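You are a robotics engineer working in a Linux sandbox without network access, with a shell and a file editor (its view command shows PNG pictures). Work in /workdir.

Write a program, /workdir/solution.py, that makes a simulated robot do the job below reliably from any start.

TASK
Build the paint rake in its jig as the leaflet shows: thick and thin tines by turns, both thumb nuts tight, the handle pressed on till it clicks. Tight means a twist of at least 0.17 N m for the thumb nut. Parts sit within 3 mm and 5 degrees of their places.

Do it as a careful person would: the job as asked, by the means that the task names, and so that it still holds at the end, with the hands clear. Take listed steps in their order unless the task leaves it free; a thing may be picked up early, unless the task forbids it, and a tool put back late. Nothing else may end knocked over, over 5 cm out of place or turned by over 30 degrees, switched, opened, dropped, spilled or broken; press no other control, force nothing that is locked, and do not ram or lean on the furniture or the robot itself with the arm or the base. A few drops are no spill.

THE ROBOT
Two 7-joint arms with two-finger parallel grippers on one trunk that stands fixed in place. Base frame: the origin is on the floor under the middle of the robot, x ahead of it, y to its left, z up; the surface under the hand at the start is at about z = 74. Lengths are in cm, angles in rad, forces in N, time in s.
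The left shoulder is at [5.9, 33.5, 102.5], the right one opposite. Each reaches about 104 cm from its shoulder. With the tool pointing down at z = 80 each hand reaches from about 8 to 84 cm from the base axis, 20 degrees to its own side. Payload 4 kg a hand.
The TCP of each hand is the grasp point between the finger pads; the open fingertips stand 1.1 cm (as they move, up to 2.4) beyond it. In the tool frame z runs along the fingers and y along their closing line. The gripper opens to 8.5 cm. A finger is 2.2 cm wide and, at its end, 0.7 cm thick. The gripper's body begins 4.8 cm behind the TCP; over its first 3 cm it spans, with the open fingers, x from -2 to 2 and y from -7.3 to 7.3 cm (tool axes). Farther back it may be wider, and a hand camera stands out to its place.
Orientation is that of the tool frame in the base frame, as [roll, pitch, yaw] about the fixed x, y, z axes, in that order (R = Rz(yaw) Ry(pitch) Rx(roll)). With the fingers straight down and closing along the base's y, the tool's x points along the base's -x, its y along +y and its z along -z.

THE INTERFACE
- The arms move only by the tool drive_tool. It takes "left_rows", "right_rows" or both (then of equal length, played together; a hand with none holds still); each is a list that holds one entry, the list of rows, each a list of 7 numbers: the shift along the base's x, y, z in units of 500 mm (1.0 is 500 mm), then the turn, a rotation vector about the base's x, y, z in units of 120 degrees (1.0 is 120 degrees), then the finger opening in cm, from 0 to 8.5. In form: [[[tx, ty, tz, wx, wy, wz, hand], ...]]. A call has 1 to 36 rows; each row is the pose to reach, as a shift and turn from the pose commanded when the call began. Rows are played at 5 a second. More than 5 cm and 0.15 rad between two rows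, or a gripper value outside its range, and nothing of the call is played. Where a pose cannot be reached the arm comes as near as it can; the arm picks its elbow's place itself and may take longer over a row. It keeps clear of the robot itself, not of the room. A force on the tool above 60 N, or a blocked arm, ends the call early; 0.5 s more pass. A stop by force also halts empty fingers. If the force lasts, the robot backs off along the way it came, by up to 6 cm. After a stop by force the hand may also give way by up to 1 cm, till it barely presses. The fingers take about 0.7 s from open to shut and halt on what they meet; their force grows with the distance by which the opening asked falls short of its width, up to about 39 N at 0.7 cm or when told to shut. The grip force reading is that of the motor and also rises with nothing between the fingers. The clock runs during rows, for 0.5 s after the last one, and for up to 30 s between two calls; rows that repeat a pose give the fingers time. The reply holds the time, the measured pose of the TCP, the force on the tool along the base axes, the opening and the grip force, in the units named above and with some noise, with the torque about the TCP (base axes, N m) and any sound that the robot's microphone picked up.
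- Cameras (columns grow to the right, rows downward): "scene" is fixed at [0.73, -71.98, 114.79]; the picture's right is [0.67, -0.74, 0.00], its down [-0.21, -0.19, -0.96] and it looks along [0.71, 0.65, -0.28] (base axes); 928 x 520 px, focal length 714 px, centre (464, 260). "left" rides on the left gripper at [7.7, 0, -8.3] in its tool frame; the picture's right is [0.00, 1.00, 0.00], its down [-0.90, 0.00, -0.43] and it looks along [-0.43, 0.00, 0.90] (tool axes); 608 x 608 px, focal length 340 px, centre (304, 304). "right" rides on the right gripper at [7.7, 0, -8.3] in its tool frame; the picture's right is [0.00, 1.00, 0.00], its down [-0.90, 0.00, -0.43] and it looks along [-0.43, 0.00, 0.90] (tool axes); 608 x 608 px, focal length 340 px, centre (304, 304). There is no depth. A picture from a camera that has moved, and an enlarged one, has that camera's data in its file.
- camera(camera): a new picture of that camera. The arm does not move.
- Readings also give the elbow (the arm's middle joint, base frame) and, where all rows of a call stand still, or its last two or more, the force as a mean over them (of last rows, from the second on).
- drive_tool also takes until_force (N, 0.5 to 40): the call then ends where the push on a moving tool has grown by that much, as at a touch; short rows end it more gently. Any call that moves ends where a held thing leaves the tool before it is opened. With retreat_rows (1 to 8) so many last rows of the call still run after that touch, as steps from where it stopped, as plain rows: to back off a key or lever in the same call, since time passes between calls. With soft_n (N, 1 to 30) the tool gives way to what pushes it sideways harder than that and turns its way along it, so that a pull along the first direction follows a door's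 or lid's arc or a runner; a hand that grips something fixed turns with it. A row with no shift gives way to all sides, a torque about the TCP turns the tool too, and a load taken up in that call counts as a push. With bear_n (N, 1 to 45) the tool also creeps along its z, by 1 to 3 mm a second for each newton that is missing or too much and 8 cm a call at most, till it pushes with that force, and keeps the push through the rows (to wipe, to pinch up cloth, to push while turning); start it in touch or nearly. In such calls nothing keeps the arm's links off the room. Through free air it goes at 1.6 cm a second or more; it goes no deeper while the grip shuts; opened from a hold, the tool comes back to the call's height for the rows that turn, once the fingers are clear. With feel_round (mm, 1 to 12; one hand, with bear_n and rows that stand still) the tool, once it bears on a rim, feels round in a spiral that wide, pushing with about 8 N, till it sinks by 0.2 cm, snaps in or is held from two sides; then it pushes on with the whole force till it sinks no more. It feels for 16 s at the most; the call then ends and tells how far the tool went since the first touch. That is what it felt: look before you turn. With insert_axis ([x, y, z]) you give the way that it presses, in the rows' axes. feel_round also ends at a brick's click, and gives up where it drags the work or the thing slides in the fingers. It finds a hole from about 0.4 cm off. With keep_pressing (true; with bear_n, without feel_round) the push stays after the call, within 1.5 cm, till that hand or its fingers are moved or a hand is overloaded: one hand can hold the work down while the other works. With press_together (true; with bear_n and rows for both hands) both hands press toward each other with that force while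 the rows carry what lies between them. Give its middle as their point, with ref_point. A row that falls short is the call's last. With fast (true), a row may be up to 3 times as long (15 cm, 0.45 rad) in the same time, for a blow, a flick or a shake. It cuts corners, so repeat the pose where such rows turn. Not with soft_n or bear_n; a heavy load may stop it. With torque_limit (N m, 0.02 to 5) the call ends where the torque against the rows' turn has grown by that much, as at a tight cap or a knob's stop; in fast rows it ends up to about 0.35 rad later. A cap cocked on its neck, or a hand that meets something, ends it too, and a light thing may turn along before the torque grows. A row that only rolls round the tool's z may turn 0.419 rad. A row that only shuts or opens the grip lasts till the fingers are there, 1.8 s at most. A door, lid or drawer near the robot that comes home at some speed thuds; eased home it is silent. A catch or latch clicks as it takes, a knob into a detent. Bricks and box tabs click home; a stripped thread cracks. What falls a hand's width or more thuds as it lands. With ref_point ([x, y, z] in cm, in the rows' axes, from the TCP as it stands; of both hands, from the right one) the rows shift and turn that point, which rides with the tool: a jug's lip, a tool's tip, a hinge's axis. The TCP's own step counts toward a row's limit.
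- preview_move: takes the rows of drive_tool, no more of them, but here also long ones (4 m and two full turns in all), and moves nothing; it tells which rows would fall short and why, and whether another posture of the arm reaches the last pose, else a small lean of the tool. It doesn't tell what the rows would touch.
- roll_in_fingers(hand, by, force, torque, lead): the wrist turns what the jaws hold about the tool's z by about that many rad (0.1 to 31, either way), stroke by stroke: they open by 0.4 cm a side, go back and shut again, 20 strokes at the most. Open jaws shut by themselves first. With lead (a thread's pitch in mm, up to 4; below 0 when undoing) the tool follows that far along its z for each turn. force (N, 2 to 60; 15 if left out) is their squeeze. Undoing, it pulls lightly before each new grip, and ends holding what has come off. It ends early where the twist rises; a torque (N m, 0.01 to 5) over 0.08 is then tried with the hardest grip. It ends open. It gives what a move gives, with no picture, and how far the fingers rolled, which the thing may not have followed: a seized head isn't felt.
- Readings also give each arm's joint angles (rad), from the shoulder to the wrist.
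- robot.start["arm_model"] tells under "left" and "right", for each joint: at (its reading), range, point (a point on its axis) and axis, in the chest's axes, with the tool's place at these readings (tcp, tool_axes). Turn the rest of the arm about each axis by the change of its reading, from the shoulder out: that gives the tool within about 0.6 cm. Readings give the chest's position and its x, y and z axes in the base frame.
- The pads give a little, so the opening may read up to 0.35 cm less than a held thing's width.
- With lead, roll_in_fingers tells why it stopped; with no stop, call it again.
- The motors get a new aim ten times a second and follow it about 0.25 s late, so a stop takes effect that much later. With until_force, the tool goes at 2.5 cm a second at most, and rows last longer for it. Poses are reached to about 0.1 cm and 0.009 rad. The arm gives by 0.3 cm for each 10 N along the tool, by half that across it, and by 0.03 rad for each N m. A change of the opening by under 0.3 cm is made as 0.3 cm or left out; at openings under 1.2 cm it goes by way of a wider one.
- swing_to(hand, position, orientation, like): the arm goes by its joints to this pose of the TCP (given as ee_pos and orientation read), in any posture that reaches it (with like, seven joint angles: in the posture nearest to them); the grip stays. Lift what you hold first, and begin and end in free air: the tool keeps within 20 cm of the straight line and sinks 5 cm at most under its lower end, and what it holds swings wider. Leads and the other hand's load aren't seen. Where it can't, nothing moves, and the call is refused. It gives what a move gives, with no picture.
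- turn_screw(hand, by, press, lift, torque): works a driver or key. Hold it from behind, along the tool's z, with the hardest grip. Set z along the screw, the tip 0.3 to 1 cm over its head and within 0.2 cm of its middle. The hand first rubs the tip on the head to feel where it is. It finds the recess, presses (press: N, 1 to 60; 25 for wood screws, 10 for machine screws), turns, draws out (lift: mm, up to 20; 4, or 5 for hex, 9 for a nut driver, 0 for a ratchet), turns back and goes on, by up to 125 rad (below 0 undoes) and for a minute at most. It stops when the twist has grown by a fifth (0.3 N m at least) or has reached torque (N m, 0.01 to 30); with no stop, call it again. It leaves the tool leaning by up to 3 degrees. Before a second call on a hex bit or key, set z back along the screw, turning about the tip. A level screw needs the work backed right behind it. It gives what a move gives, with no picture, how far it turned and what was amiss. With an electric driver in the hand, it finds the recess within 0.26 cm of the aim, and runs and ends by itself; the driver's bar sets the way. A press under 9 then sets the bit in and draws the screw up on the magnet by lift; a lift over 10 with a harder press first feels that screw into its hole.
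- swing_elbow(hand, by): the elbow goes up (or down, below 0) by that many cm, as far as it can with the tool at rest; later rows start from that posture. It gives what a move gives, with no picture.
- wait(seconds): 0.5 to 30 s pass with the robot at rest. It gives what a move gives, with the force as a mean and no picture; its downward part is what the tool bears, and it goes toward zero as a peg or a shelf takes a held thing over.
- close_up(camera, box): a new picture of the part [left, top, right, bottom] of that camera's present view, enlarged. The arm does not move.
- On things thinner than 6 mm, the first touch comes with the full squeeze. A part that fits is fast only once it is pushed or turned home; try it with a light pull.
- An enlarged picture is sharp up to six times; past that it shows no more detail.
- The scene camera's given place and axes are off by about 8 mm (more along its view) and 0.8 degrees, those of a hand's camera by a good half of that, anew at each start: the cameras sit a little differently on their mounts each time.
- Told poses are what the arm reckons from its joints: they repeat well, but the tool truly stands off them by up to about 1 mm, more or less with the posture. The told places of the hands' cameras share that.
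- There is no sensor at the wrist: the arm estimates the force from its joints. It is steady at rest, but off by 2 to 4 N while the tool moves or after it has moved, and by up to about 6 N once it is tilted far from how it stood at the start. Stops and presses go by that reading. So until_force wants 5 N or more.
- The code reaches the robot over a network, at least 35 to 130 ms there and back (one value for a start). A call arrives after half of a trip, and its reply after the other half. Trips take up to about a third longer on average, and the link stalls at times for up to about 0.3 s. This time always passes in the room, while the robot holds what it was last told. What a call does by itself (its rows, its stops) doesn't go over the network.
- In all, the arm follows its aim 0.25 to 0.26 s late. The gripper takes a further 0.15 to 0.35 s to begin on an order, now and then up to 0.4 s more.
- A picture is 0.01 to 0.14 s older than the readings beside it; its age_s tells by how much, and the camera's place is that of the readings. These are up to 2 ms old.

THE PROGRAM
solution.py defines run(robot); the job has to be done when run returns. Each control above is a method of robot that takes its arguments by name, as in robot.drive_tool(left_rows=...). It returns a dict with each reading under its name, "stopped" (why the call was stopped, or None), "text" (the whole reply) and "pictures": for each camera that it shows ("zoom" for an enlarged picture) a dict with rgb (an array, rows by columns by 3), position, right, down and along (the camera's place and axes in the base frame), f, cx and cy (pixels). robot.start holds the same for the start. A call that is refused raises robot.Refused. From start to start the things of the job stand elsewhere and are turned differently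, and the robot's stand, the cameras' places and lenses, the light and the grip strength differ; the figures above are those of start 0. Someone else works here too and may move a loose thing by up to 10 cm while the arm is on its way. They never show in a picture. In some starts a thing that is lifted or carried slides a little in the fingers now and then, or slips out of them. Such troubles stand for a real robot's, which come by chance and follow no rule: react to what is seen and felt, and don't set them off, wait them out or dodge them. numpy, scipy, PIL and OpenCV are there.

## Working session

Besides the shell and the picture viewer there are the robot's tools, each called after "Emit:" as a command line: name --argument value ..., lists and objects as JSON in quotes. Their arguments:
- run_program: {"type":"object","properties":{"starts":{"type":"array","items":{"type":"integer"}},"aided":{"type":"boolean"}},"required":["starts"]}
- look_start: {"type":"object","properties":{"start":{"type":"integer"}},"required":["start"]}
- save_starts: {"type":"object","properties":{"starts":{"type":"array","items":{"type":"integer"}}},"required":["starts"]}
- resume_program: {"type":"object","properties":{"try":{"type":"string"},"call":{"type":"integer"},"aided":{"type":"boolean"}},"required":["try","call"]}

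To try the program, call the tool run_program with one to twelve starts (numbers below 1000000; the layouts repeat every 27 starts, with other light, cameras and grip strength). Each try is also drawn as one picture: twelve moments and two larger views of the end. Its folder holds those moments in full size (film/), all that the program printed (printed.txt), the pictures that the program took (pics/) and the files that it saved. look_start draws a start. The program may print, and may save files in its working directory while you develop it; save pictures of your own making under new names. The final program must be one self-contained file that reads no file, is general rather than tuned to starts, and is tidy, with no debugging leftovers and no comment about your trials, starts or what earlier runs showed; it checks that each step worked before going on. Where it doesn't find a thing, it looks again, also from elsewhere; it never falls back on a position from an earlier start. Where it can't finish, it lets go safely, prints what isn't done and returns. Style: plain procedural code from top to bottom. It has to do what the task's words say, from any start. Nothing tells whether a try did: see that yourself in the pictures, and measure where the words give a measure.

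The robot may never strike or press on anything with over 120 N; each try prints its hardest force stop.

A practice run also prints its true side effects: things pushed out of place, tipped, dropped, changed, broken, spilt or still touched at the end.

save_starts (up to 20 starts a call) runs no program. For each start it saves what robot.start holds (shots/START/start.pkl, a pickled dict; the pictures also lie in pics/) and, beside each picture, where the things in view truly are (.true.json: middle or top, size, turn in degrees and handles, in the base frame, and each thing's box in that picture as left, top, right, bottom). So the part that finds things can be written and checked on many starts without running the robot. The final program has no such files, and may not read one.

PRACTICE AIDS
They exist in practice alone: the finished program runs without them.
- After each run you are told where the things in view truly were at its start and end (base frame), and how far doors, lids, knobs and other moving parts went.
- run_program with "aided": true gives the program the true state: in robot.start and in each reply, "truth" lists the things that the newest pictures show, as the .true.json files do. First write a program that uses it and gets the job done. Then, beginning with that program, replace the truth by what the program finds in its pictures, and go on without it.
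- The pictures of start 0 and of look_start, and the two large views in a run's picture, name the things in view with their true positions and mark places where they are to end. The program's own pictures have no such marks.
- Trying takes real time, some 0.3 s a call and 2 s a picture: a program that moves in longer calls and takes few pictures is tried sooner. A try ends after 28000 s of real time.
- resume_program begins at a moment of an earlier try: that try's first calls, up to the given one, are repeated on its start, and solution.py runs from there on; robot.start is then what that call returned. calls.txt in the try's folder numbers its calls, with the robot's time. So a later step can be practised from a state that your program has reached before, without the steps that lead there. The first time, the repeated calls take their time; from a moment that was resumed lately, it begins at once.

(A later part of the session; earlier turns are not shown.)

```bash
cd /workdir && wc -l src/*.py dev/*.py && cat src/00_head.py src/10_motion.py src/20_camera.py
```

```text
    11 src/00_head.py
   209 src/10_motion.py
   207 src/20_camera.py
   111 src/22_shapes.py
   110 src/23_fit.py
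   131 src/24_search.py
    96 src/30_clear.py
    97 src/35_survey.py
   227 src/40_pick.py
   109 src/50_seat.py
   101 src/55_fasten.py
   101 src/60_jig.py
    99 src/70_job.py
    10 dev/c1.py
    34 dev/c2.py
    72 dev/cal1.py
    61 dev/cal2.py
    44 dev/col.py
    38 dev/devtools.py
    14 dev/f1.py
    11 dev/f10.py
    15 dev/f11.py
    26 dev/f12.py
    20 dev/f2.py
    11 dev/f3.py
    19 dev/f4.py
    11 dev/f5.py
     4 dev/f6.py
    40 dev/f7.py
     7 dev/f8.py
    27 dev/f9.py
    25 dev/g1.py
    17 dev/g2.py
    12 dev/g3.py
    27 dev/geo.py
    31 dev/j1.py
    44 dev/lib.py
    11 dev/list.py
    14 dev/list2.py
    14 dev/mont.py
    10 dev/notes.py
    17 dev/r1.py
    15 dev/r2.py
     5 dev/r3.py
    10 dev/s1.py
    10 dev/s2.py
    23 dev/t1.py
    48 dev/x0.py
    53 dev/x1.py
     7 dev/x2.py
  2466 total
"""Build the paint rake in its jig: spine, thick tines, thin tines, clamp bar, thumb nuts, handle."""

from itertools import product

import cv2
import numpy as np
from scipy import ndimage
from scipy.optimize import least_squares
from scipy.spatial.transform import Rotation


# ---------------------------------------------------------------- small helpers

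UP = np.array([0.0, 0.0, 1.0])
HANDS = ("left", "right")
SIDE = {"left": 1, "right": -1}
OTHER = {"left": "right", "right": "left"}


class Trouble(Exception):
    """A step could not be finished."""


class Mishap(Exception):
    """One go at a step failed; the step is begun again."""


def unit(v):
    v = np.asarray(v, float)
    return v / np.linalg.norm(v, axis=-1, keepdims=True)


def flat(v):
    return np.array([v[0], v[1], 0.0])


def at_height(p, z):
    return np.array([p[0], p[1], z])


def heading(angle):
    return np.array([np.cos(angle), np.sin(angle), 0.0])


def bearing(v):
    return np.arctan2(v[1], v[0])


def wrap(angle):
    return (angle + np.pi) % (2 * np.pi) - np.pi


def turn(vector):
    return Rotation.from_rotvec(vector).as_matrix()


def turn_between(r_from, r_to):
    return Rotation.from_matrix(r_to @ r_from.T).as_rotvec()


def swing(a, b):
    """The shortest turn that takes the unit vector a to b, as a rotation vector."""
    axis = np.cross(a, b)
    size = np.linalg.norm(axis)
    return axis / size * np.arctan2(size, np.dot(a, b)) if size > 1e-9 else np.zeros(3)


def frame(x, z):
    """Right-handed axes with the given z and with x as near to the given one as may be."""
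    z = unit(z)
    y = unit(np.cross(z, x))
    return np.column_stack([np.cross(y, z), y, z])


def pointing(yaw, z=-UP):
    """Tool axes: straight down with the camera's side toward yaw, then leant to point along z."""
    return turn(swing(-UP, unit(z))) @ frame(heading(yaw), -UP)


def leaning(toward, angle):
    """The direction that leans from straight down toward a bearing."""
    return heading(toward) * np.sin(angle) - UP * np.cos(angle)


# ---------------------------------------------------------------- the arms

WRIST_LENGTH = 31.0     # from the TCP back to the wrist's middle
ARM_REACH = 72.0        # from the shoulder to the wrist, with a margin
TWIST_LIMIT = 2.85      # of the last joint, with a margin

robot = None
now = {}                # the newest readings
asked = {}              # the opening that each hand was last told
shoulder = {}
things = []             # all that is known on the table
mounted = {}            # the parts that are in the jig, by kind and place along it
held = {}               # for a hand that holds something: the thing, and its place and axes in the tool frame


def take_readings(readings):
    now.update({name: value for name, value in readings.items() if name != "pictures"})
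    for hand, (thing, grip_p, grip_r) in held.items():
        p, r = tool(hand)
        thing.update(p=p + r @ grip_p, r=r @ grip_r)


def call(control, **arguments):
    reply = getattr(robot, control)(**arguments)
    take_readings(reply)
    if control!='camera' and control!='close_up': trace(control,arguments,reply) #D
    for hand in list(held):
        if "left the tool" in (reply["stopped"] or "") or opening(hand) < 0.2:
            raise Mishap("the %s slipped out of the fingers" % held.pop(hand)[0]["kind"])
    return reply


def tool(hand):
    return np.array(now[hand + "_ee_pos"], float), Rotation.from_euler("xyz", now[hand + "_orientation"]).as_matrix()


def opening(hand):
    return now[hand + "_opening"]


def force(hand):
    return np.array(now[hand + "_ft_force"], float)


def fingertips(gap):
    """How far the fingertips stand beyond the TCP at this opening."""
    return np.interp(gap, [0, 1.2, 2.5, 4, 6, 7.5, 8.5], [2.4, 2.39, 2.33, 2.17, 1.83, 1.43, 1.1])


def stretch(hand, p, r):
    return np.linalg.norm(p - WRIST_LENGTH * r[:, 2] - shoulder[hand])


def twist(hand, p, r):
    """The tool's roll, counted from the posture in which the last joint is at mid-range."""
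    arm = p - WRIST_LENGTH * r[:, 2] - shoulder[hand]
    across = np.cross(UP, arm)
    neutral = frame(np.cross(r[:, 2], across), r[:, 2])
    return np.arctan2(-r[:, 0] @ neutral[:, 1], r[:, 0] @ neutral[:, 0])


def reachable(hand, p, r):
    return stretch(hand, p, r) < ARM_REACH and abs(twist(hand, p, r)) < TWIST_LIMIT


def row(shift, rotation, gap):
    return [*(np.asarray(shift) / 50), *(np.asarray(rotation) / np.radians(120)), float(gap)]


def drive(hand, shift=(0, 0, 0), rotation=(0, 0, 0), step=3.0, rest=0, **options):
    """One straight move from the pose last commanded, in rows of at most step cm."""
    shift, rotation = np.array(shift, float), np.array(rotation, float)
    n = min(int(max(np.linalg.norm(shift) / step, np.linalg.norm(rotation) / 0.12)) + 1, 36 - rest)
    rows = [row(shift * k, rotation * k, asked[hand]) for k in np.minimum(np.arange(1, n + rest + 1) / n, 1)]
    return call("drive_tool", **{hand + "_rows": [rows]}, **options)


def set_fingers(hand, gap):
    asked[hand] = gap
    drive(hand)
    for _ in range(4):
        before = opening(hand)
        if abs(before - gap) < 0.2:
            break
        drive(hand)
        if abs(opening(hand) - before) < 0.05:
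            break
    return opening(hand)


def path_between(hand, p0, r0, p, r, step):
    """Poses on a straight line to (p, r), rolling the way that keeps the last joint in range."""
    start = twist(hand, p0, r0)
    if np.allclose(r0, tool(hand)[1], atol=0.05):
        joint = -SIDE[hand] * now[hand + "_joint angles"][6]
        start = joint + wrap(start - joint)
    lean = swing(r0[:, 2], r[:, 2])
    roll = -turn_between(turn(lean) @ r0, r) @ r[:, 2]
    if np.linalg.norm(lean) > 0.05 or abs(roll) > 0.3:
        angle = start
        for k in np.linspace(0, 1, 21)[1:]:
            rk = turn(lean * k) @ r0 @ turn(-UP * roll * k)
            angle += wrap(twist(hand, p0 + (p - p0) * k, rk) - angle)
        roll -= 2 * np.pi * np.round(angle / (2 * np.pi))
    n = int(max(np.linalg.norm(p - p0) / step, (np.linalg.norm(lean) + abs(roll)) / 0.14)) + 1
    return [(p0 + (p - p0) * k, turn(lean * k) @ r0 @ turn(-UP * roll * k)) for k in np.arange(1, n + 1) / n]


def go(hand, p, r=None, gap=None, step=4.0):
    """Move the tool straight to a pose; tells whether it got there."""
    p = np.asarray(p, float)
    r = tool(hand)[1] if r is None else r
    if gap is not None:
        asked[hand] = gap
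    poses = [tool(hand)] + path_between(hand, *tool(hand), p, r, step)
    for first in range(0, len(poses) - 1, 20):
        p0, r0 = poses[first]
        rows = [row(pk - p0, turn_between(r0, rk), asked[hand]) for pk, rk in poses[first + 1:first + 21]]
        if call("drive_tool", **{hand + "_rows": [rows]})["stopped"]:
            return False
    p1, r1 = tool(hand)
    return np.linalg.norm(p1 - p) < 0.6 and np.linalg.norm(turn_between(r1, r)) < 0.05


def settle(hand, p, r, points=((0, 0, 0),), within=0.05, tries=8):
    """Nudge the tool till the given points of its frame are where the pose (p, r) has them."""
    points = np.array(points, float)
    for k in range(tries + 1):
        p1, r1 = tool(hand)
        miss = np.linalg.norm(((p1 - p) + points @ (r1 - r).T) * [1, 1, 0.4], axis=1).max()
        if miss < within * (1 + 0.08 * k) or k == tries:
            return miss
        rotation = turn_between(r1, r)
        middle = points.mean(axis=0)
        gain = 1.0 if miss > 0.2 else 0.7
        drive(hand, gain * (p + r @ middle - p1 - turn(rotation) @ r1 @ middle), gain * rotation)


# ---------------------------------------------------------------- the hand cameras

CAMERA_PLACE = np.array([7.7, 0.0, -8.3])       # in the tool frame
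PICTURE = 608
mount = {hand: np.zeros(6) for hand in HANDS}   # shift and turn of each camera from where it is said to be
told_mount = {}                                 # each camera's told place and axes on the tool, and the told places' bias
table = {"z": 74.0}
table_tint = {}                                 # the table's colour as each camera sees it


def gripper_boxes(gap):
    """The gripper's shape in the tool frame, as rows of [low corner, high corner]."""
    tip, half = fingertips(gap), gap / 2
    finger = [((-1.1, half, tip - 3.8), (1.1, half + 0.75, tip)),
              ((-1.1, half + 0.7, tip - 3.8), (1.1, half + 1.5, tip - 0.9)),
              ((-1.4, half, tip - 6.5), (1.4, half + 3.1, tip - 3.3)),
              ((-2.0, half + 0.3, -9.0), (2.0, 6.4 + gap / 9, tip - 5.6))]
    mirrored = [((lo[0], -hi[1], lo[2]), (hi[0], -lo[1], hi[2])) for lo, hi in finger]
    body = [((-2.0, -4.5, -9.0), (2.0, 4.5, -4.8)), ((-3.8, -4.5, -15.0), (3.8, 4.5, -7.0))]
    return np.array(finger + mirrored + body)


def aim_view(view, offset):
    """Set a view's place and axes from the told ones and the camera's offset on its mount."""
    view["at"] = view["told_at"] + view["told_axes"] @ offset[:3]
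    view["axes"] = view["told_axes"] @ turn(offset[3:])
    return view


def as_view(hand, shot):
    """A picture with its camera's pose. That pose is newer than the arm's last readings, so it replaces them."""
    view = {"hand": hand, "rgb": shot["rgb"], "f": shot["f"], "middle": np.array([shot["cx"], shot["cy"]]) - 0.5,
            "told_at": np.array(shot["position"], float), "blurred": {},
            "told_axes": Rotation.from_matrix(np.column_stack([shot["right"], shot["down"], shot["along"]])).as_matrix()}
    if hand in told_mount:
        place, axes, bias = told_mount[hand]
        view["told_at"] -= bias
        r = view["told_axes"] @ axes.T
        take_readings({hand + "_ee_pos": view["told_at"] - r @ place,
                       hand + "_orientation": Rotation.from_matrix(r).as_euler("xyz")})
    view.update(tool=tool(hand), gap=opening(hand), moving=[hand_body(*tool(OTHER[hand]), opening(OTHER[hand]))])
    if hand in held:
        view["moving"].append(dict(held[hand][0]))
    return aim_view(view, mount[hand])


def tie_to_tool(hand, views):
    """Split the told camera places into a place on the tool and a level bias, and take the bias off."""
    terms = np.vstack([np.hstack([view["tool"][1], np.eye(3)[:, :2]]) for view in views])
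    solved = np.linalg.lstsq(terms, np.concatenate([view["told_at"] - view["tool"][0] for view in views]), rcond=None)[0]
    axes = Rotation.from_matrix([view["tool"][1].T @ view["told_axes"] for view in views]).mean().as_matrix()
    told_mount[hand] = solved[:3], axes, flat(solved[3:])
    for view in views:
        view["told_at"] -= flat(solved[3:])
        aim_view(view, mount[hand])


def picture(hand):
    return as_view(hand, call("camera", camera=hand)["pictures"][hand])


def enlarged(hand, points, margin=1.0):
    """A picture of the part of the view that holds these points."""
    p, r = tool(hand)
    place, axes, _ = told_mount[hand]
    view = aim_view({"told_at": p + r @ place, "told_axes": r @ axes, "middle": PICTURE / 2,
                     "f": robot.start["pictures"][hand]["f"]}, mount[hand])
    points = np.atleast_2d(points)
    depth = np.maximum(depth_of(view, points), 3)
    uv = np.clip(project(view, points), 0, PICTURE)
    half = int(max(np.ptp(uv, axis=0).max() / 2 + margin * view["f"] / depth.min(), PICTURE / 12 + 1))
    if half > 0.42 * PICTURE:
        return picture(hand)
    u, v = np.clip((uv.min(axis=0) + uv.max(axis=0)) / 2, half, PICTURE - half).astype(int).tolist()
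    return as_view(hand, call("close_up", camera=hand, box=[u - half, v - half, u + half, v + half])["pictures"]["zoom"])


def depth_of(view, points):
    return (points - view["at"]) @ view["axes"][:, 2]


def project(view, points):
    q = (points - view["at"]) @ view["axes"]
    return q[..., :2] / np.maximum(q[..., 2:], 0.5) * view["f"] + view["middle"]


def rays(view, uv):
    flat_uv = (uv - view["middle"]) / view["f"]
    return unit(np.concatenate([flat_uv, np.ones_like(flat_uv[..., :1])], axis=-1) @ view["axes"].T)


def in_sight(view, points, margin=0.1):
    """Which points lie inside the picture and are not hidden by the gripper."""
    uv = project(view, points)
    seen = (depth_of(view, points) > 3) & (uv > 3).all(axis=-1) & (uv < PICTURE - 4).all(axis=-1)
    p, r = view["tool"]
    eye = (view["at"] - p) @ r
    line = ((points - view["at"]) @ r).astype(np.float32) + 1e-6
    for low, high in gripper_boxes(view["gap"]):
        a, b = (low - margin - eye) / line, (high + margin - eye) / line
        enter, leave = np.minimum(a, b).max(axis=-1), np.maximum(a, b).min(axis=-1)
        seen &= (enter > leave) | (enter > 1) | (leave < 0)
    return seen


def blurred(view, sigma):
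    sigma = round(sigma, 1)
    if sigma not in view["blurred"]:
        view["blurred"][sigma] = cv2.GaussianBlur(view["rgb"].astype(np.float32), (0, 0), sigma)
    return view["blurred"][sigma]


def sample(view, uv, sigma=0.7):
    uv = uv.astype(np.float32)
    return cv2.remap(blurred(view, sigma), uv[..., 0], uv[..., 1], cv2.INTER_LINEAR, borderMode=cv2.BORDER_REPLICATE)


def level_grid(middle, half, step):
    ticks = np.arange(-half, half + 1) * step
    x, y = np.meshgrid(ticks, ticks)
    return np.dstack([x, y, np.zeros_like(x)]) + middle


def viewpoint(hand, target, distance, yaw, z=-UP, slant=0.25):
    """A tool pose that has the target at that distance from the camera, slant rad off the tool's axis."""
    sight = np.array([-np.sin(slant), 0, np.cos(slant)])
    outward = bearing(target - shoulder[hand])
    for lean in np.arange(0, 0.9, 0.05):
        r = turn(swing(-UP, leaning(outward, lean))) @ pointing(yaw, z)
        p = target - r @ (CAMERA_PLACE + distance * sight)
        if stretch(hand, p, r) < ARM_REACH - 3:
            break
    return p, r


def match_patch(view, template, point, reach, least):
    """Where in the view a level patch round the point looks like the template, or None."""
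    step = 0.07
    area = sample(view, project(view, level_grid(point, len(template) // 2 + reach, step)))
    score = cv2.matchTemplate(area, template, cv2.TM_CCOEFF_NORMED)
    v, u = np.unravel_index(score.argmax(), score.shape)
    if score[v, u] < least or min(u, v) == 0 or max(u, v) == 2 * reach:
        return None
    q = score[v - 1:v + 2, u - 1:u + 2].astype(float)
    slope = np.array([q[1, 2] - q[1, 0], q[2, 1] - q[0, 1]]) / 2
    mixed = (q[2, 2] + q[0, 0] - q[0, 2] - q[2, 0]) / 4
    curve = np.array([[q[1, 2] + q[1, 0] - 2 * q[1, 1], mixed], [mixed, q[2, 1] + q[0, 1] - 2 * q[1, 1]]])
    if np.linalg.eigvalsh(curve)[1] > -0.003:
        return None
    shift = np.array([u, v]) - reach - np.linalg.solve(curve, slope)
    return project(view, point + np.append(shift * step, 0))


def landmarks(views, middle):
    """Corners and spots near table height, each with the view that shows it."""
    grid = level_grid(middle, 300, 0.1)
    marks = []
    for view in views[::2]:
        grey = cv2.GaussianBlur(sample(view, project(view, grid)).mean(axis=2), (0, 0), 1.2)
        mask = cv2.erode(in_sight(view, grid).astype(np.uint8), np.ones((21, 21)))
        corners = cv2.goodFeaturesToTrack(grey, 70, 0.01, 12, mask=mask, blockSize=9)
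        for u, v in [] if corners is None else corners[:, 0].astype(int):
            if all(np.linalg.norm(grid[v, u] - point) > 1 for point, _ in marks):
                marks.append((grid[v, u], view))
    return marks


def calibrate(hand, views, middle):
    """Find how the camera sits on its mount from landmarks seen in several views; gives the landmarks."""
    marks = landmarks(views, middle)
    offset = mount[hand].copy()
    for reach, least in ((22, 0.85), (6, 0.93), (3, 0.95)):
        uv, weight = np.zeros((len(marks), len(views), 2)), np.zeros((len(marks), len(views)))
        seen = [in_sight(view, np.array([point for point, _ in marks]), 0.4) for view in views]
        for i, (point, source) in enumerate(marks):
            template = sample(source, project(source, level_grid(point, 11, 0.07)))
            for k, view in enumerate(views):
                found = match_patch(view, template, point, reach, least) if seen[k][i] else None
                if found is not None:
                    uv[i, k], weight[i, k] = found, 1
        good = weight.sum(axis=1) >= 3
        log('  cal',hand,len(views),'marks',len(marks),'good',good.sum(),'obs',weight[good].sum()) #D
        if good.sum() < 10:
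            return None
        uv, weight, marks = uv[good], weight[good], [mark for mark, keep in zip(marks, good) if keep]

        def misses(trial):
            eyes = np.array([aim_view(view, trial)["at"] for view in views])
            lines = np.stack([rays(view, uv[:, k]) for k, view in enumerate(views)], axis=1)
            across = (np.eye(3) - lines[..., :, None] * lines[..., None, :]) * weight[..., None, None]
            points = np.linalg.solve(across.sum(axis=1), (across @ eyes[..., None]).sum(axis=1))[..., 0]
            return np.cross(points[:, None] - eyes, lines), points

        for scale in (0.2, 0.05, 0.03):
            offset = least_squares(lambda trial: misses(trial)[0][weight > 0].ravel(), offset, loss="cauchy",
                                   f_scale=scale, x_scale=[1, 1, 1, 0.02, 0.02, 0.02]).x
            miss, points = misses(offset)
            miss = np.linalg.norm(miss, axis=2)
            weight = (weight > 0) / (1 + (miss / (3 * scale)) ** 2)
        marks = [(point, source) for point, (_, source) in zip(points, marks)]
    log('  cal',hand,offset[:3],np.degrees(offset[3:]),'miss',np.percentile(miss[weight>0],[50,90]).round(3).tolist(),'z',np.percentile(points[:,2],[10,25,50,75])) #D
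    if np.median(miss[weight > 0]) > 0.05:
        return None
    mount[hand] = offset
    return points
```

```bash
cd /workdir && cat src/22_shapes.py src/23_fit.py src/24_search.py
```

```text
# ---------------------------------------------------------------- the shapes of the parts
# A shape is a table of edge points (place, tangent, the two faces' normals, smooth or sharp)
# and a list of solids (low corner, high corner, round or square), both in the part's own frame.

def block(low, high):
    low, high, axes = np.array(low, float), np.array(high, float), np.eye(3)
    edges = []
    for i, j, k in ((0, 1, 2), (1, 2, 0), (2, 0, 1)):
        n = int(2.5 * np.sqrt(high[i] - low[i]) + (high[i] - low[i]) / 3) + 1
        for along in low[i] + (np.arange(n) + 0.5) / n * (high[i] - low[i]):
            for a, side_j in ((low[j], -1), (high[j], 1)):
                for b, side_k in ((low[k], -1), (high[k], 1)):
                    point = along * axes[i] + a * axes[j] + b * axes[k]
                    edges.append([*point, *axes[i], *(side_j * axes[j]), *(side_k * axes[k]), 0])
    return {"edges": np.array(edges), "solids": [(low, high, False)]}


def rim(x, radius, z, first, second, smooth=False):
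    """Edge points of a level circle between two faces, whose normals are given as (outward, upward)."""
    edges = []
    for out in map(heading, np.linspace(0, 2 * np.pi, int(18 + 16 * radius), endpoint=False)):
        edges.append([*([x, 0, z] + radius * out), *np.cross(UP, out),
                      *(first[0] * out + first[1] * UP), *(second[0] * out + second[1] * UP), smooth])
    return edges


def hole(x, radius, z, facing):
    return {"edges": np.array(rim(x, radius, z, (0, facing), (0, facing))), "solids": []}


def lathe(x, profile):
    """A turned shape about an upright axis; the profile lists (radius, z) from the bottom up."""
    profile = np.array(profile, float)
    slopes = unit(np.diff(profile, axis=0))
    normals = np.vstack([(0, -1), slopes[:, ::-1] * [1, -1], (0, 1)])
    edges, solids = [], []
    for (radius, z), below, above in zip(profile, normals, normals[1:]):
        edges += rim(x, radius, z, below, above, smooth=below[0] * above[0] != 0)
    for start, end, slope, normal in zip(profile, profile[1:], slopes, normals[1:]):
        radius, length = min(start[0], end[0]), end[1] - start[1]
        if length < 0.3:
            continue
        solids.append((np.array([x - radius, -radius, start[1]]), np.array([x + radius, radius, end[1]]), True))
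        n = int(length / 0.3) + 1
        for radius, z in start + np.outer((np.arange(n) + 0.5) / n, end - start):
            for angle in np.arange(36) * np.pi / 18:
                out, before, after = heading(angle), heading(angle - np.pi / 36), heading(angle + np.pi / 36)
                edges.append([*([x, 0, z] + radius * out), *(slope[0] * out + slope[1] * UP),
                              *(normal[0] * before + normal[1] * UP), *(normal[0] * after + normal[1] * UP), 1])
    return {"edges": np.array(edges), "solids": solids}


def joined(*pieces):
    return {"edges": np.vstack([piece["edges"] for piece in pieces if len(piece["edges"])]),
            "solids": [solid for piece in pieces for solid in piece["solids"]]}


def jig_post(end):
    def piece(low, high):
        return block(*np.sort(np.array([low, high]) * [end, 1, 1], axis=0))

    def wall(low, high):
        edges = piece(low, high)["edges"]
        return {"edges": edges[edges[:, 2] == POCKET_TOP], "solids": piece(low, high)["solids"]}

    return joined(piece((9.27, -2.18, 1.1), (12.72, 2.18, POCKET_FLOOR)),
                  wall((9.7, 1.55, POCKET_FLOOR), (11.88, 2.2, POCKET_TOP)),
                  wall((9.7, -2.2, POCKET_FLOOR), (11.88, -1.55, POCKET_TOP)),
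                  wall((12.08, -2.2, POCKET_FLOOR), (12.72, 2.2, POCKET_TOP)))


def tine(radius):
    return lathe(0, [(0.09, -4.0), (radius, -3.1), (radius, 0), (0.62, 0), (0.62, 0.93), (0.565, 1.0)])


POCKET_FLOOR, POCKET_TOP = 5.8, 6.6
STUDS = (-10.2, 10.2)
HOLES = {"thick": (-7.2, -2.4, 2.4, 7.2), "thin": (-4.8, 0.0, 4.8)}
BORE = {"thick": 0.385, "thin": 0.23}
SHAPES = {
    "jig": joined(block((-13.48, -3.96, 0.1), (13.48, 3.96, 1.1)), jig_post(1), jig_post(-1)),
    "spine": joined(block((-11.78, -1.29, 0), (11.78, 1.29, 1.4)),
                    *[lathe(x, [(0.28, 1.4), (0.28, 4.4), (0.205, 4.5)]) for x in STUDS],
                    *[hole(x, BORE[kind], z, facing) for kind in HOLES for x in HOLES[kind]
                      for z, facing in ((0, -1), (1.4, 1))]),
    "thick": tine(0.358),
    "thin": tine(0.204),
    "clamp": joined(block((-11.77, -1.28, 0.02), (11.77, 1.28, 0.99)), lathe(0, [(0.39, 1.0), (0.39, 2.29), (0.28, 2.4)]),
                    *[hole(x, 0.39, z, facing) for x in STUDS for z, facing in ((0, -1), (1.0, 1))]),
    "nut": joined(lathe(0, [(1.158, 0), (1.235, 0.085), (1.235, 1.115), (1.158, 1.2)]), hole(0, 0.333, 0, -1), hole(0, 0.333, 1.2, 1)),
    "handle": joined(lathe(0, [(1.38, 0), (1.38, 1.7), (1.05, 2.65), (1.33, 4.3), (1.33, 7.1), (0.97, 7.8)]),
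                     hole(0, 0.55, 0, -1)),
    "board": block((-13, -10, 0), (13, 10, 0.9)),
    "rack": joined(block((-11, -8.5, 0), (11, 8.5, 0.9)), dict(block((-9.4, -5, 0.9), (9.4, 5, 5.1)), edges=[])),
    "leaflet": block((-21.5, 0, 0), (21.5, 8, 28.2)),
}


def part(kind, p, r):
    return {"kind": kind, "p": np.array(p, float), "r": r, "score": 0.0}


def place_of(thing, points):
    """Points of a thing's own frame, in the base frame."""
    return thing["p"] + np.asarray(points, float) @ thing["r"].T


def own(thing, points):
    return (points - thing["p"]) @ thing["r"]


# ---------------------------------------------------------------- fitting a shape to pictures

FREE = (3, 3, 3, 0.5, 0.5, 0.5)                 # how far a pose may be off: along and about three axes
ON_TABLE = (3, 3, 0.1, 0.003, 0.003, 0.5)


def hidden_by(thing, eye, points):
    """Which points the thing hides from the eye."""
    eye, lines = own(thing, eye), (points - eye) @ thing["r"] + 1e-9
    hidden = np.zeros(len(points), bool)
    for low, high, is_round in SHAPES[thing["kind"]]["solids"]:
        a, b = (low + 0.02 - eye) / lines, (high - 0.02 - eye) / lines
        enter, leave = np.minimum(a, b).max(axis=1), np.maximum(a, b).min(axis=1)
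        if is_round:
            offset, run = (eye - (low + high) / 2)[:2], lines[:, :2]
            length = (run ** 2).sum(axis=1)
            nearest = -run @ offset / length
            chord = nearest ** 2 - (offset @ offset - ((high[0] - low[0]) / 2 - 0.02) ** 2) / length
            half = np.sign(chord) * np.sqrt(abs(chord))
            enter, leave = np.maximum(enter, nearest - half), np.minimum(leave, nearest + half)
        hidden |= (enter < leave) & (enter < 1) & (leave > 0)
    return hidden


def visible_edges(thing, view, others):
    """The thing's edge points that the view shows, and their tangents."""
    edges = SHAPES[thing["kind"]]["edges"]
    sight = own(thing, view["at"]) - edges[:, :3]
    first, second = (sight * edges[:, 6:9]).sum(axis=1) > 0, (sight * edges[:, 9:12]).sum(axis=1) > 0
    edges = edges[np.where(edges[:, 12] > 0, first != second, first | second)]
    points, tangents = place_of(thing, edges[:, :3]), edges[:, 3:6] @ thing["r"].T
    seen = in_sight(view, points, 0.05) & (abs((unit(points - view["at"]) * tangents).sum(axis=1)) < 0.97)
    for other in [thing, *others, *view["moving"]] if seen.any() else []:
        seen &= ~hidden_by(other, view["at"], points)
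    return points[seen], tangents[seen]


def edge_profiles(thing, view, others, reach):
    """For each visible edge point: how it moves with the pose, and the picture's edges across it (cm)."""
    points, tangents = visible_edges(thing, view, others)
    if len(points) < 4:
        return None
    normals = unit(np.cross(tangents, points - view["at"]))
    uv = project(view, points)
    along = unit(project(view, points + 0.01 * tangents) - uv)
    across = along[:, ::-1] * [1, -1]
    scale = ((project(view, points + 0.01 * normals) - uv) * across).sum(axis=1) / 0.01
    pixel = 1 / np.median(abs(scale))
    step = max(reach, 4 * pixel) / 12
    offsets = np.arange(-14, 15) * step
    line = uv[:, None] + (scale[:, None] * offsets)[..., None] * across[:, None]
    sigma = float(np.clip(np.round(1.4 * step / pixel) / 2, 0.7, 2.5))
    colour = sum(sample(view, line + shift * sigma * along[:, None], sigma) for shift in (-2, 0, 2)) / 3
    change = (colour[:, 2:] - colour[:, :-2]) / (colour.mean(axis=1, keepdims=True) + 20)
    grey = change.mean(axis=2, keepdims=True)
    strength = np.sqrt(grey[..., 0] ** 2 + 2 * ((change - grey) ** 2).sum(axis=2)) * max(sigma, 1.2) * pixel / step
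    before, here, after = strength[:, :-2], strength[:, 1:-1], strength[:, 2:]
    peak = (here > before) & (here >= after)
    places = offsets[2:-2] + step * np.where(peak, (after - before) / (2 * (2 * here - before - after) + 1e-9), 0)
    rival = ndimage.maximum_filter1d(here, 2 * int(max(4 * pixel / step, 4)) + 1, axis=1)
    return (np.hstack([normals, np.cross(points - thing["p"], normals)]), places,
            peak * here ** 2 / (here ** 2 + 0.05 ** 2 + (0.3 * rival) ** 2), np.full(len(points), 0.012 + 0.4 * pixel))


def best_leap(motion, places, strength, stiffness, axes, reach):
    """Of many trial changes of the pose, the one that brings most edge points near an edge."""
    extent = (motion ** 2).mean(axis=0).reshape(2, 3).sum(axis=1).repeat(3) * [1, 1, 1, 8, 8, 8]
    spread = np.linalg.inv(stiffness + np.diag(extent) / (0.45 * reach) ** 2)
    nearness = np.zeros((len(motion), 31), np.float32)
    point, peak = np.nonzero(strength * (abs(places) < 1.2 * reach))
    nearness[point, np.round(places[point, peak] / (0.1 * reach)).astype(int) + 15] = strength[point, peak]
    nearness = cv2.GaussianBlur(nearness, (9, 1), 1.5)
    directions = np.kron(np.eye(2), axes).T
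    batches = [np.random.default_rng(0).normal(size=(200, 6)) @ np.linalg.cholesky(spread).T]
    batches += [np.outer(np.linspace(-3, 3, 25), d / np.sqrt(d @ np.linalg.solve(spread, d))) for d in directions] * 2
    change = np.zeros(6)
    for batch in batches:
        trials = np.vstack([change, change + batch])
        tick = np.round(trials @ motion.T / (0.1 * reach)).clip(-15, 15).astype(int) + 15
        change = trials[(nearness[np.arange(len(motion)), tick].sum(axis=1) - (trials @ stiffness * trials).sum(axis=1) / 4).argmax()]
    return change


def fit(thing, views, reach, slack=FREE, axes=np.eye(3), others=()):
    """The thing moved so that its edges lie on those in the views, with the share that do as its score.

    Edges are sought within reach cm; slack says how far the pose may be off along and about the axes."""
    start, thing = thing, dict(thing, score=0.0)
    stiffness = np.kron(np.eye(2), axes) @ np.diag(np.array(slack, float) ** -2) @ np.kron(np.eye(2), axes.T)
    for reach in [r for r in (reach, reach / 2, reach / 4) if r > 0.15] + [0.12, 0.1]:
        found = [f for f in (edge_profiles(thing, view, others, reach) for view in views) if f]
        if not found:
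            return dict(start, score=0.0)
        motion, places, strength, noise = (np.concatenate(column) for column in zip(*found))
        so_far = np.concatenate([thing["p"] - start["p"], turn_between(start["r"], thing["r"])])
        change = best_leap(motion, places, strength, stiffness, thing["r"], reach) if reach > 0.15 else np.zeros(6)
        each = np.arange(len(places))
        for width in reach * np.array([0.4, 0.4, 0.3, 0.3, 0.2, 0.2]):
            spread = np.hypot(width, noise)
            appeal = strength / (1 + ((places - (motion @ change)[:, None]) / spread[:, None]) ** 2) ** 2
            best = appeal.argmax(axis=1)
            weight = appeal[each, best] / spread ** 2 / 4
            change = np.linalg.solve(motion.T * weight @ motion + stiffness,
                                     motion.T * weight @ places[each, best] - stiffness @ so_far)
        thing.update(p=thing["p"] + change[:3], r=turn(change[3:]) @ thing["r"])
    close = abs(places - (motion @ change)[:, None]) < 2 * noise[:, None] + 0.01
    thing.update(score=(strength * close).max(axis=1).sum() / (len(places) + 5), count=len(places))
    return thing


# ---------------------------------------------------------------- finding things by colour and outline

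# How each kind looks from above: length and width of its footprint, the height of its middle over the table,
# and the bounds of its colour against the table's (log red/green, log green/blue, log brightness).
LOOKS = {
    "jig": (27, 8, 1.0, (-9, -0.9, -9), (-0.27, -0.15, 0.3)),
    "board": (26, 20, 0.9, (-0.09, -0.02, 0.13), (0.05, 0.3, 9)),
    "rack": (22, 17, 0.9, (-0.09, -0.02, 0.13), (0.07, 0.4, 9)),
    "leaflet": (42, 3, 1.0, (-0.3, -0.35, 0.1), (-0.1, -0.1, 9)),
    "spine": (23.6, 2.4, 1.6, (0.045, 0.05, -0.9), (0.35, 0.6, 9)),
    "clamp": (23.6, 2.4, 1.4, (-0.07, -9, -9), (9, -0.5, 9)),
    "handle": (7.8, 2.6, 2.0, (0.1, -0.03, -1.2), (0.6, 0.7, 0.05)),
    "nut": (2.4, 2.4, 1.5, (-0.32, -0.37, -9), (0.08, 0.25, -0.3)),
    "thick": (1.2, 1.2, 6.1, (-0.15, 0.33, -1), (0.3, 9, 9)),
    "thin": (1.2, 1.2, 6.1, (-0.3, -0.35, -0.5), (-0.08, -0.08, 9)),
}
CELL = 0.25
GOOD_FIT, SURE_FIT = 0.5, 0.74


def tint(colour):
    red, green, blue = np.moveaxis(np.log(colour + 4), -1, 0)
    return np.stack([red - green, green - blue, (red + green + blue) / 3], axis=-1)


def tint_picture(view):
    """The view's colours against the table's, with nan where the gripper is in the way."""
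    if "tint" not in view:
        colours = tint(blurred(view, 1.0)) - table_tint[view["hand"]]
        pixels = np.dstack(np.meshgrid(*[np.arange(1.5, PICTURE, 4)] * 2))
        colours[~in_sight(view, view["at"] + 30 * rays(view, pixels)).repeat(4, axis=0).repeat(4, axis=1)] = np.nan
        bare = colours[np.hypot(colours[..., 0], colours[..., 1]) < 0.04]
        view["tint"] = colours - np.float32([0, 0, np.median(bare[:, 2]) if len(bare) > 5000 else 0])
    return view["tint"]


def top_view(views, grid):
    """The colours that most of the views see at the points of a level grid."""
    layers = np.sort([cv2.remap(tint_picture(view), project(view, grid).astype(np.float32), None, cv2.INTER_NEAREST,
                                borderValue=(np.nan,) * 3) for view in views], axis=0)
    count = np.isfinite(layers).sum(axis=0, keepdims=True)
    return np.nan_to_num(np.take_along_axis(layers, count // 2, 0) + np.take_along_axis(layers, (count - 1) // 2, 0))[0] / 2


def likeness(colours, look):
    low, high = look[3:]
    return np.clip(0.5 + np.minimum(colours - low, high - colours) / [0.05, 0.08, 0.2], 0, 1).prod(axis=-1)


def colour_share(thing, views, others):
    """How much of the thing, as the views show it, has its kind's colour."""
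    low, high, _ = SHAPES[thing["kind"]]["solids"][-1 if thing["kind"] in BORE else 0]
    points = place_of(thing, low + np.random.default_rng(0).uniform(0.2, 0.8, (40, 3)) * (high - low))
    shares = []
    for view in views:
        seen = in_sight(view, points, 0.4)
        for other in others:
            seen &= ~hidden_by(other, view["at"], points)
        u, v = project(view, points[seen]).round().astype(int).T
        shares += list(likeness(tint_picture(view)[v, u], LOOKS[thing["kind"]]))
    return np.nansum(shares) / (len(shares) + 5)


def spots(kind, views, middle, radius, look):
    """Places and bearings where a patch has the kind's colour and footprint, the likeliest first."""
    length, width, height = look[:3]
    grid = level_grid(at_height(middle, table["z"] + height), int(radius / CELL), CELL)
    like = likeness(top_view(views, grid), look)
    border = 1.0 if length < 3 else 1.5
    offsets = level_grid(np.zeros(3), int((np.hypot(length, width) / 2 + 2 * border) / CELL), CELL)
    yaws = np.arange(0, np.pi, 1.2 / length) if length > width else [0.0]
    scores = []
    for yaw in yaws:
        u, v = abs(offsets @ heading(yaw)), abs(offsets @ heading(yaw + np.pi / 2))
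        outside = np.maximum(u - length / 2, v - width / 2) if length > width else np.hypot(u, v) - width / 2
        inner, ring = outside < 0, (outside > 0.3) & (outside < 0.3 + border)
        scores.append(cv2.filter2D(like, -1, inner / inner.sum() - ring / ring.sum(), borderType=cv2.BORDER_CONSTANT))
    score, yaw = np.max(scores, axis=0), np.take(yaws, np.argmax(scores, axis=0))
    peaks = (score == ndimage.maximum_filter(score, int(min(width, 6) / CELL) + 4)) & (score > 0.2)
    order = np.argsort(-score[peaks])
    return list(zip(grid[peaks][order], yaw[peaks][order]))


def resting_poses(kind, point, yaw):
    """The ways in which a part may lie with its middle at the point."""
    level = turn(UP * yaw)
    if kind in ("jig", "board", "rack"):
        return [part(kind, at_height(point, table["z"]), level)]
    if kind in ("spine", "clamp"):
        turns = [level @ turn([roll, 0, 0]) for roll in (0, 1.57, -1.57, 1.9, -1.9)]
    elif kind == "nut":
        turns = [level] + [turn(heading(a) * tilt) for tilt, step in ((0.7, 1.05), (1.57, 0.8)) for a in np.arange(0, 6.2, step)]
    elif kind == "handle":
        turns = [frame(UP, end * heading(yaw)) for end in (1, -1)]
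    else:
        return [part(kind, point - UP, level)]
    middle = {"spine": 0.7, "clamp": 0.5, "nut": 0.6, "handle": 3.9}[kind]
    return [part(kind, point - 0.3 * UP - middle * r[:, 2], r) for r in turns]


def search(kind, views, middle, radius, others, count=1):
    """The best fitting things of a kind within the radius, at most count of them."""
    slack = ON_TABLE if kind in ("jig", "board", "rack", "thick", "thin") else FREE
    found = []
    for point, yaw in spots(kind, views, middle, radius, LOOKS[kind])[:count + 5]:
        near = [other for other in others if np.linalg.norm(other["p"] - point) < 30]
        fits = []
        for guess in resting_poses(kind, point, yaw):
            fits.append(fit(guess, views, 0.6 if LOOKS[kind][0] < 3 else 1.2, slack, others=near))
            if fits[-1]["score"] > SURE_FIT:
                break
        best = fit(max(fits, key=lambda thing: thing["score"]), views, 0.5, slack, others=near)
        if DEBUG: print('   ',kind,point,round(yaw,2),np.array([f['score'] for f in fits]),round(best['score'],2),round(colour_share(best,views,near),2)) #D
        alone = all(np.linalg.norm(best["p"] - thing["p"]) > 1.1 for thing in found + near if thing["kind"] == kind)
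        if best["score"] > GOOD_FIT and alone and colour_share(best, views, near) > 0.45:
            found.append(best)
        if sum(thing["score"] > SURE_FIT for thing in found) == count:
            break
    return sorted(found, key=lambda thing: -thing["score"])[:count]


def find_leaflet(views):
    """The leaflet, which leans back from the long white line of its foot."""
    for point, yaw in spots("leaflet", views, np.array([75, 0, 0]), 45, LOOKS["leaflet"]):
        if abs(np.cos(yaw)) < 0.6:
            level = turn(UP * (yaw - np.pi))
            return [part("leaflet", at_height(point - 1.5 * level[:, 1], table["z"]), level @ turn([-0.3, 0, 0]))]
    return []
DEBUG=0 #D
```

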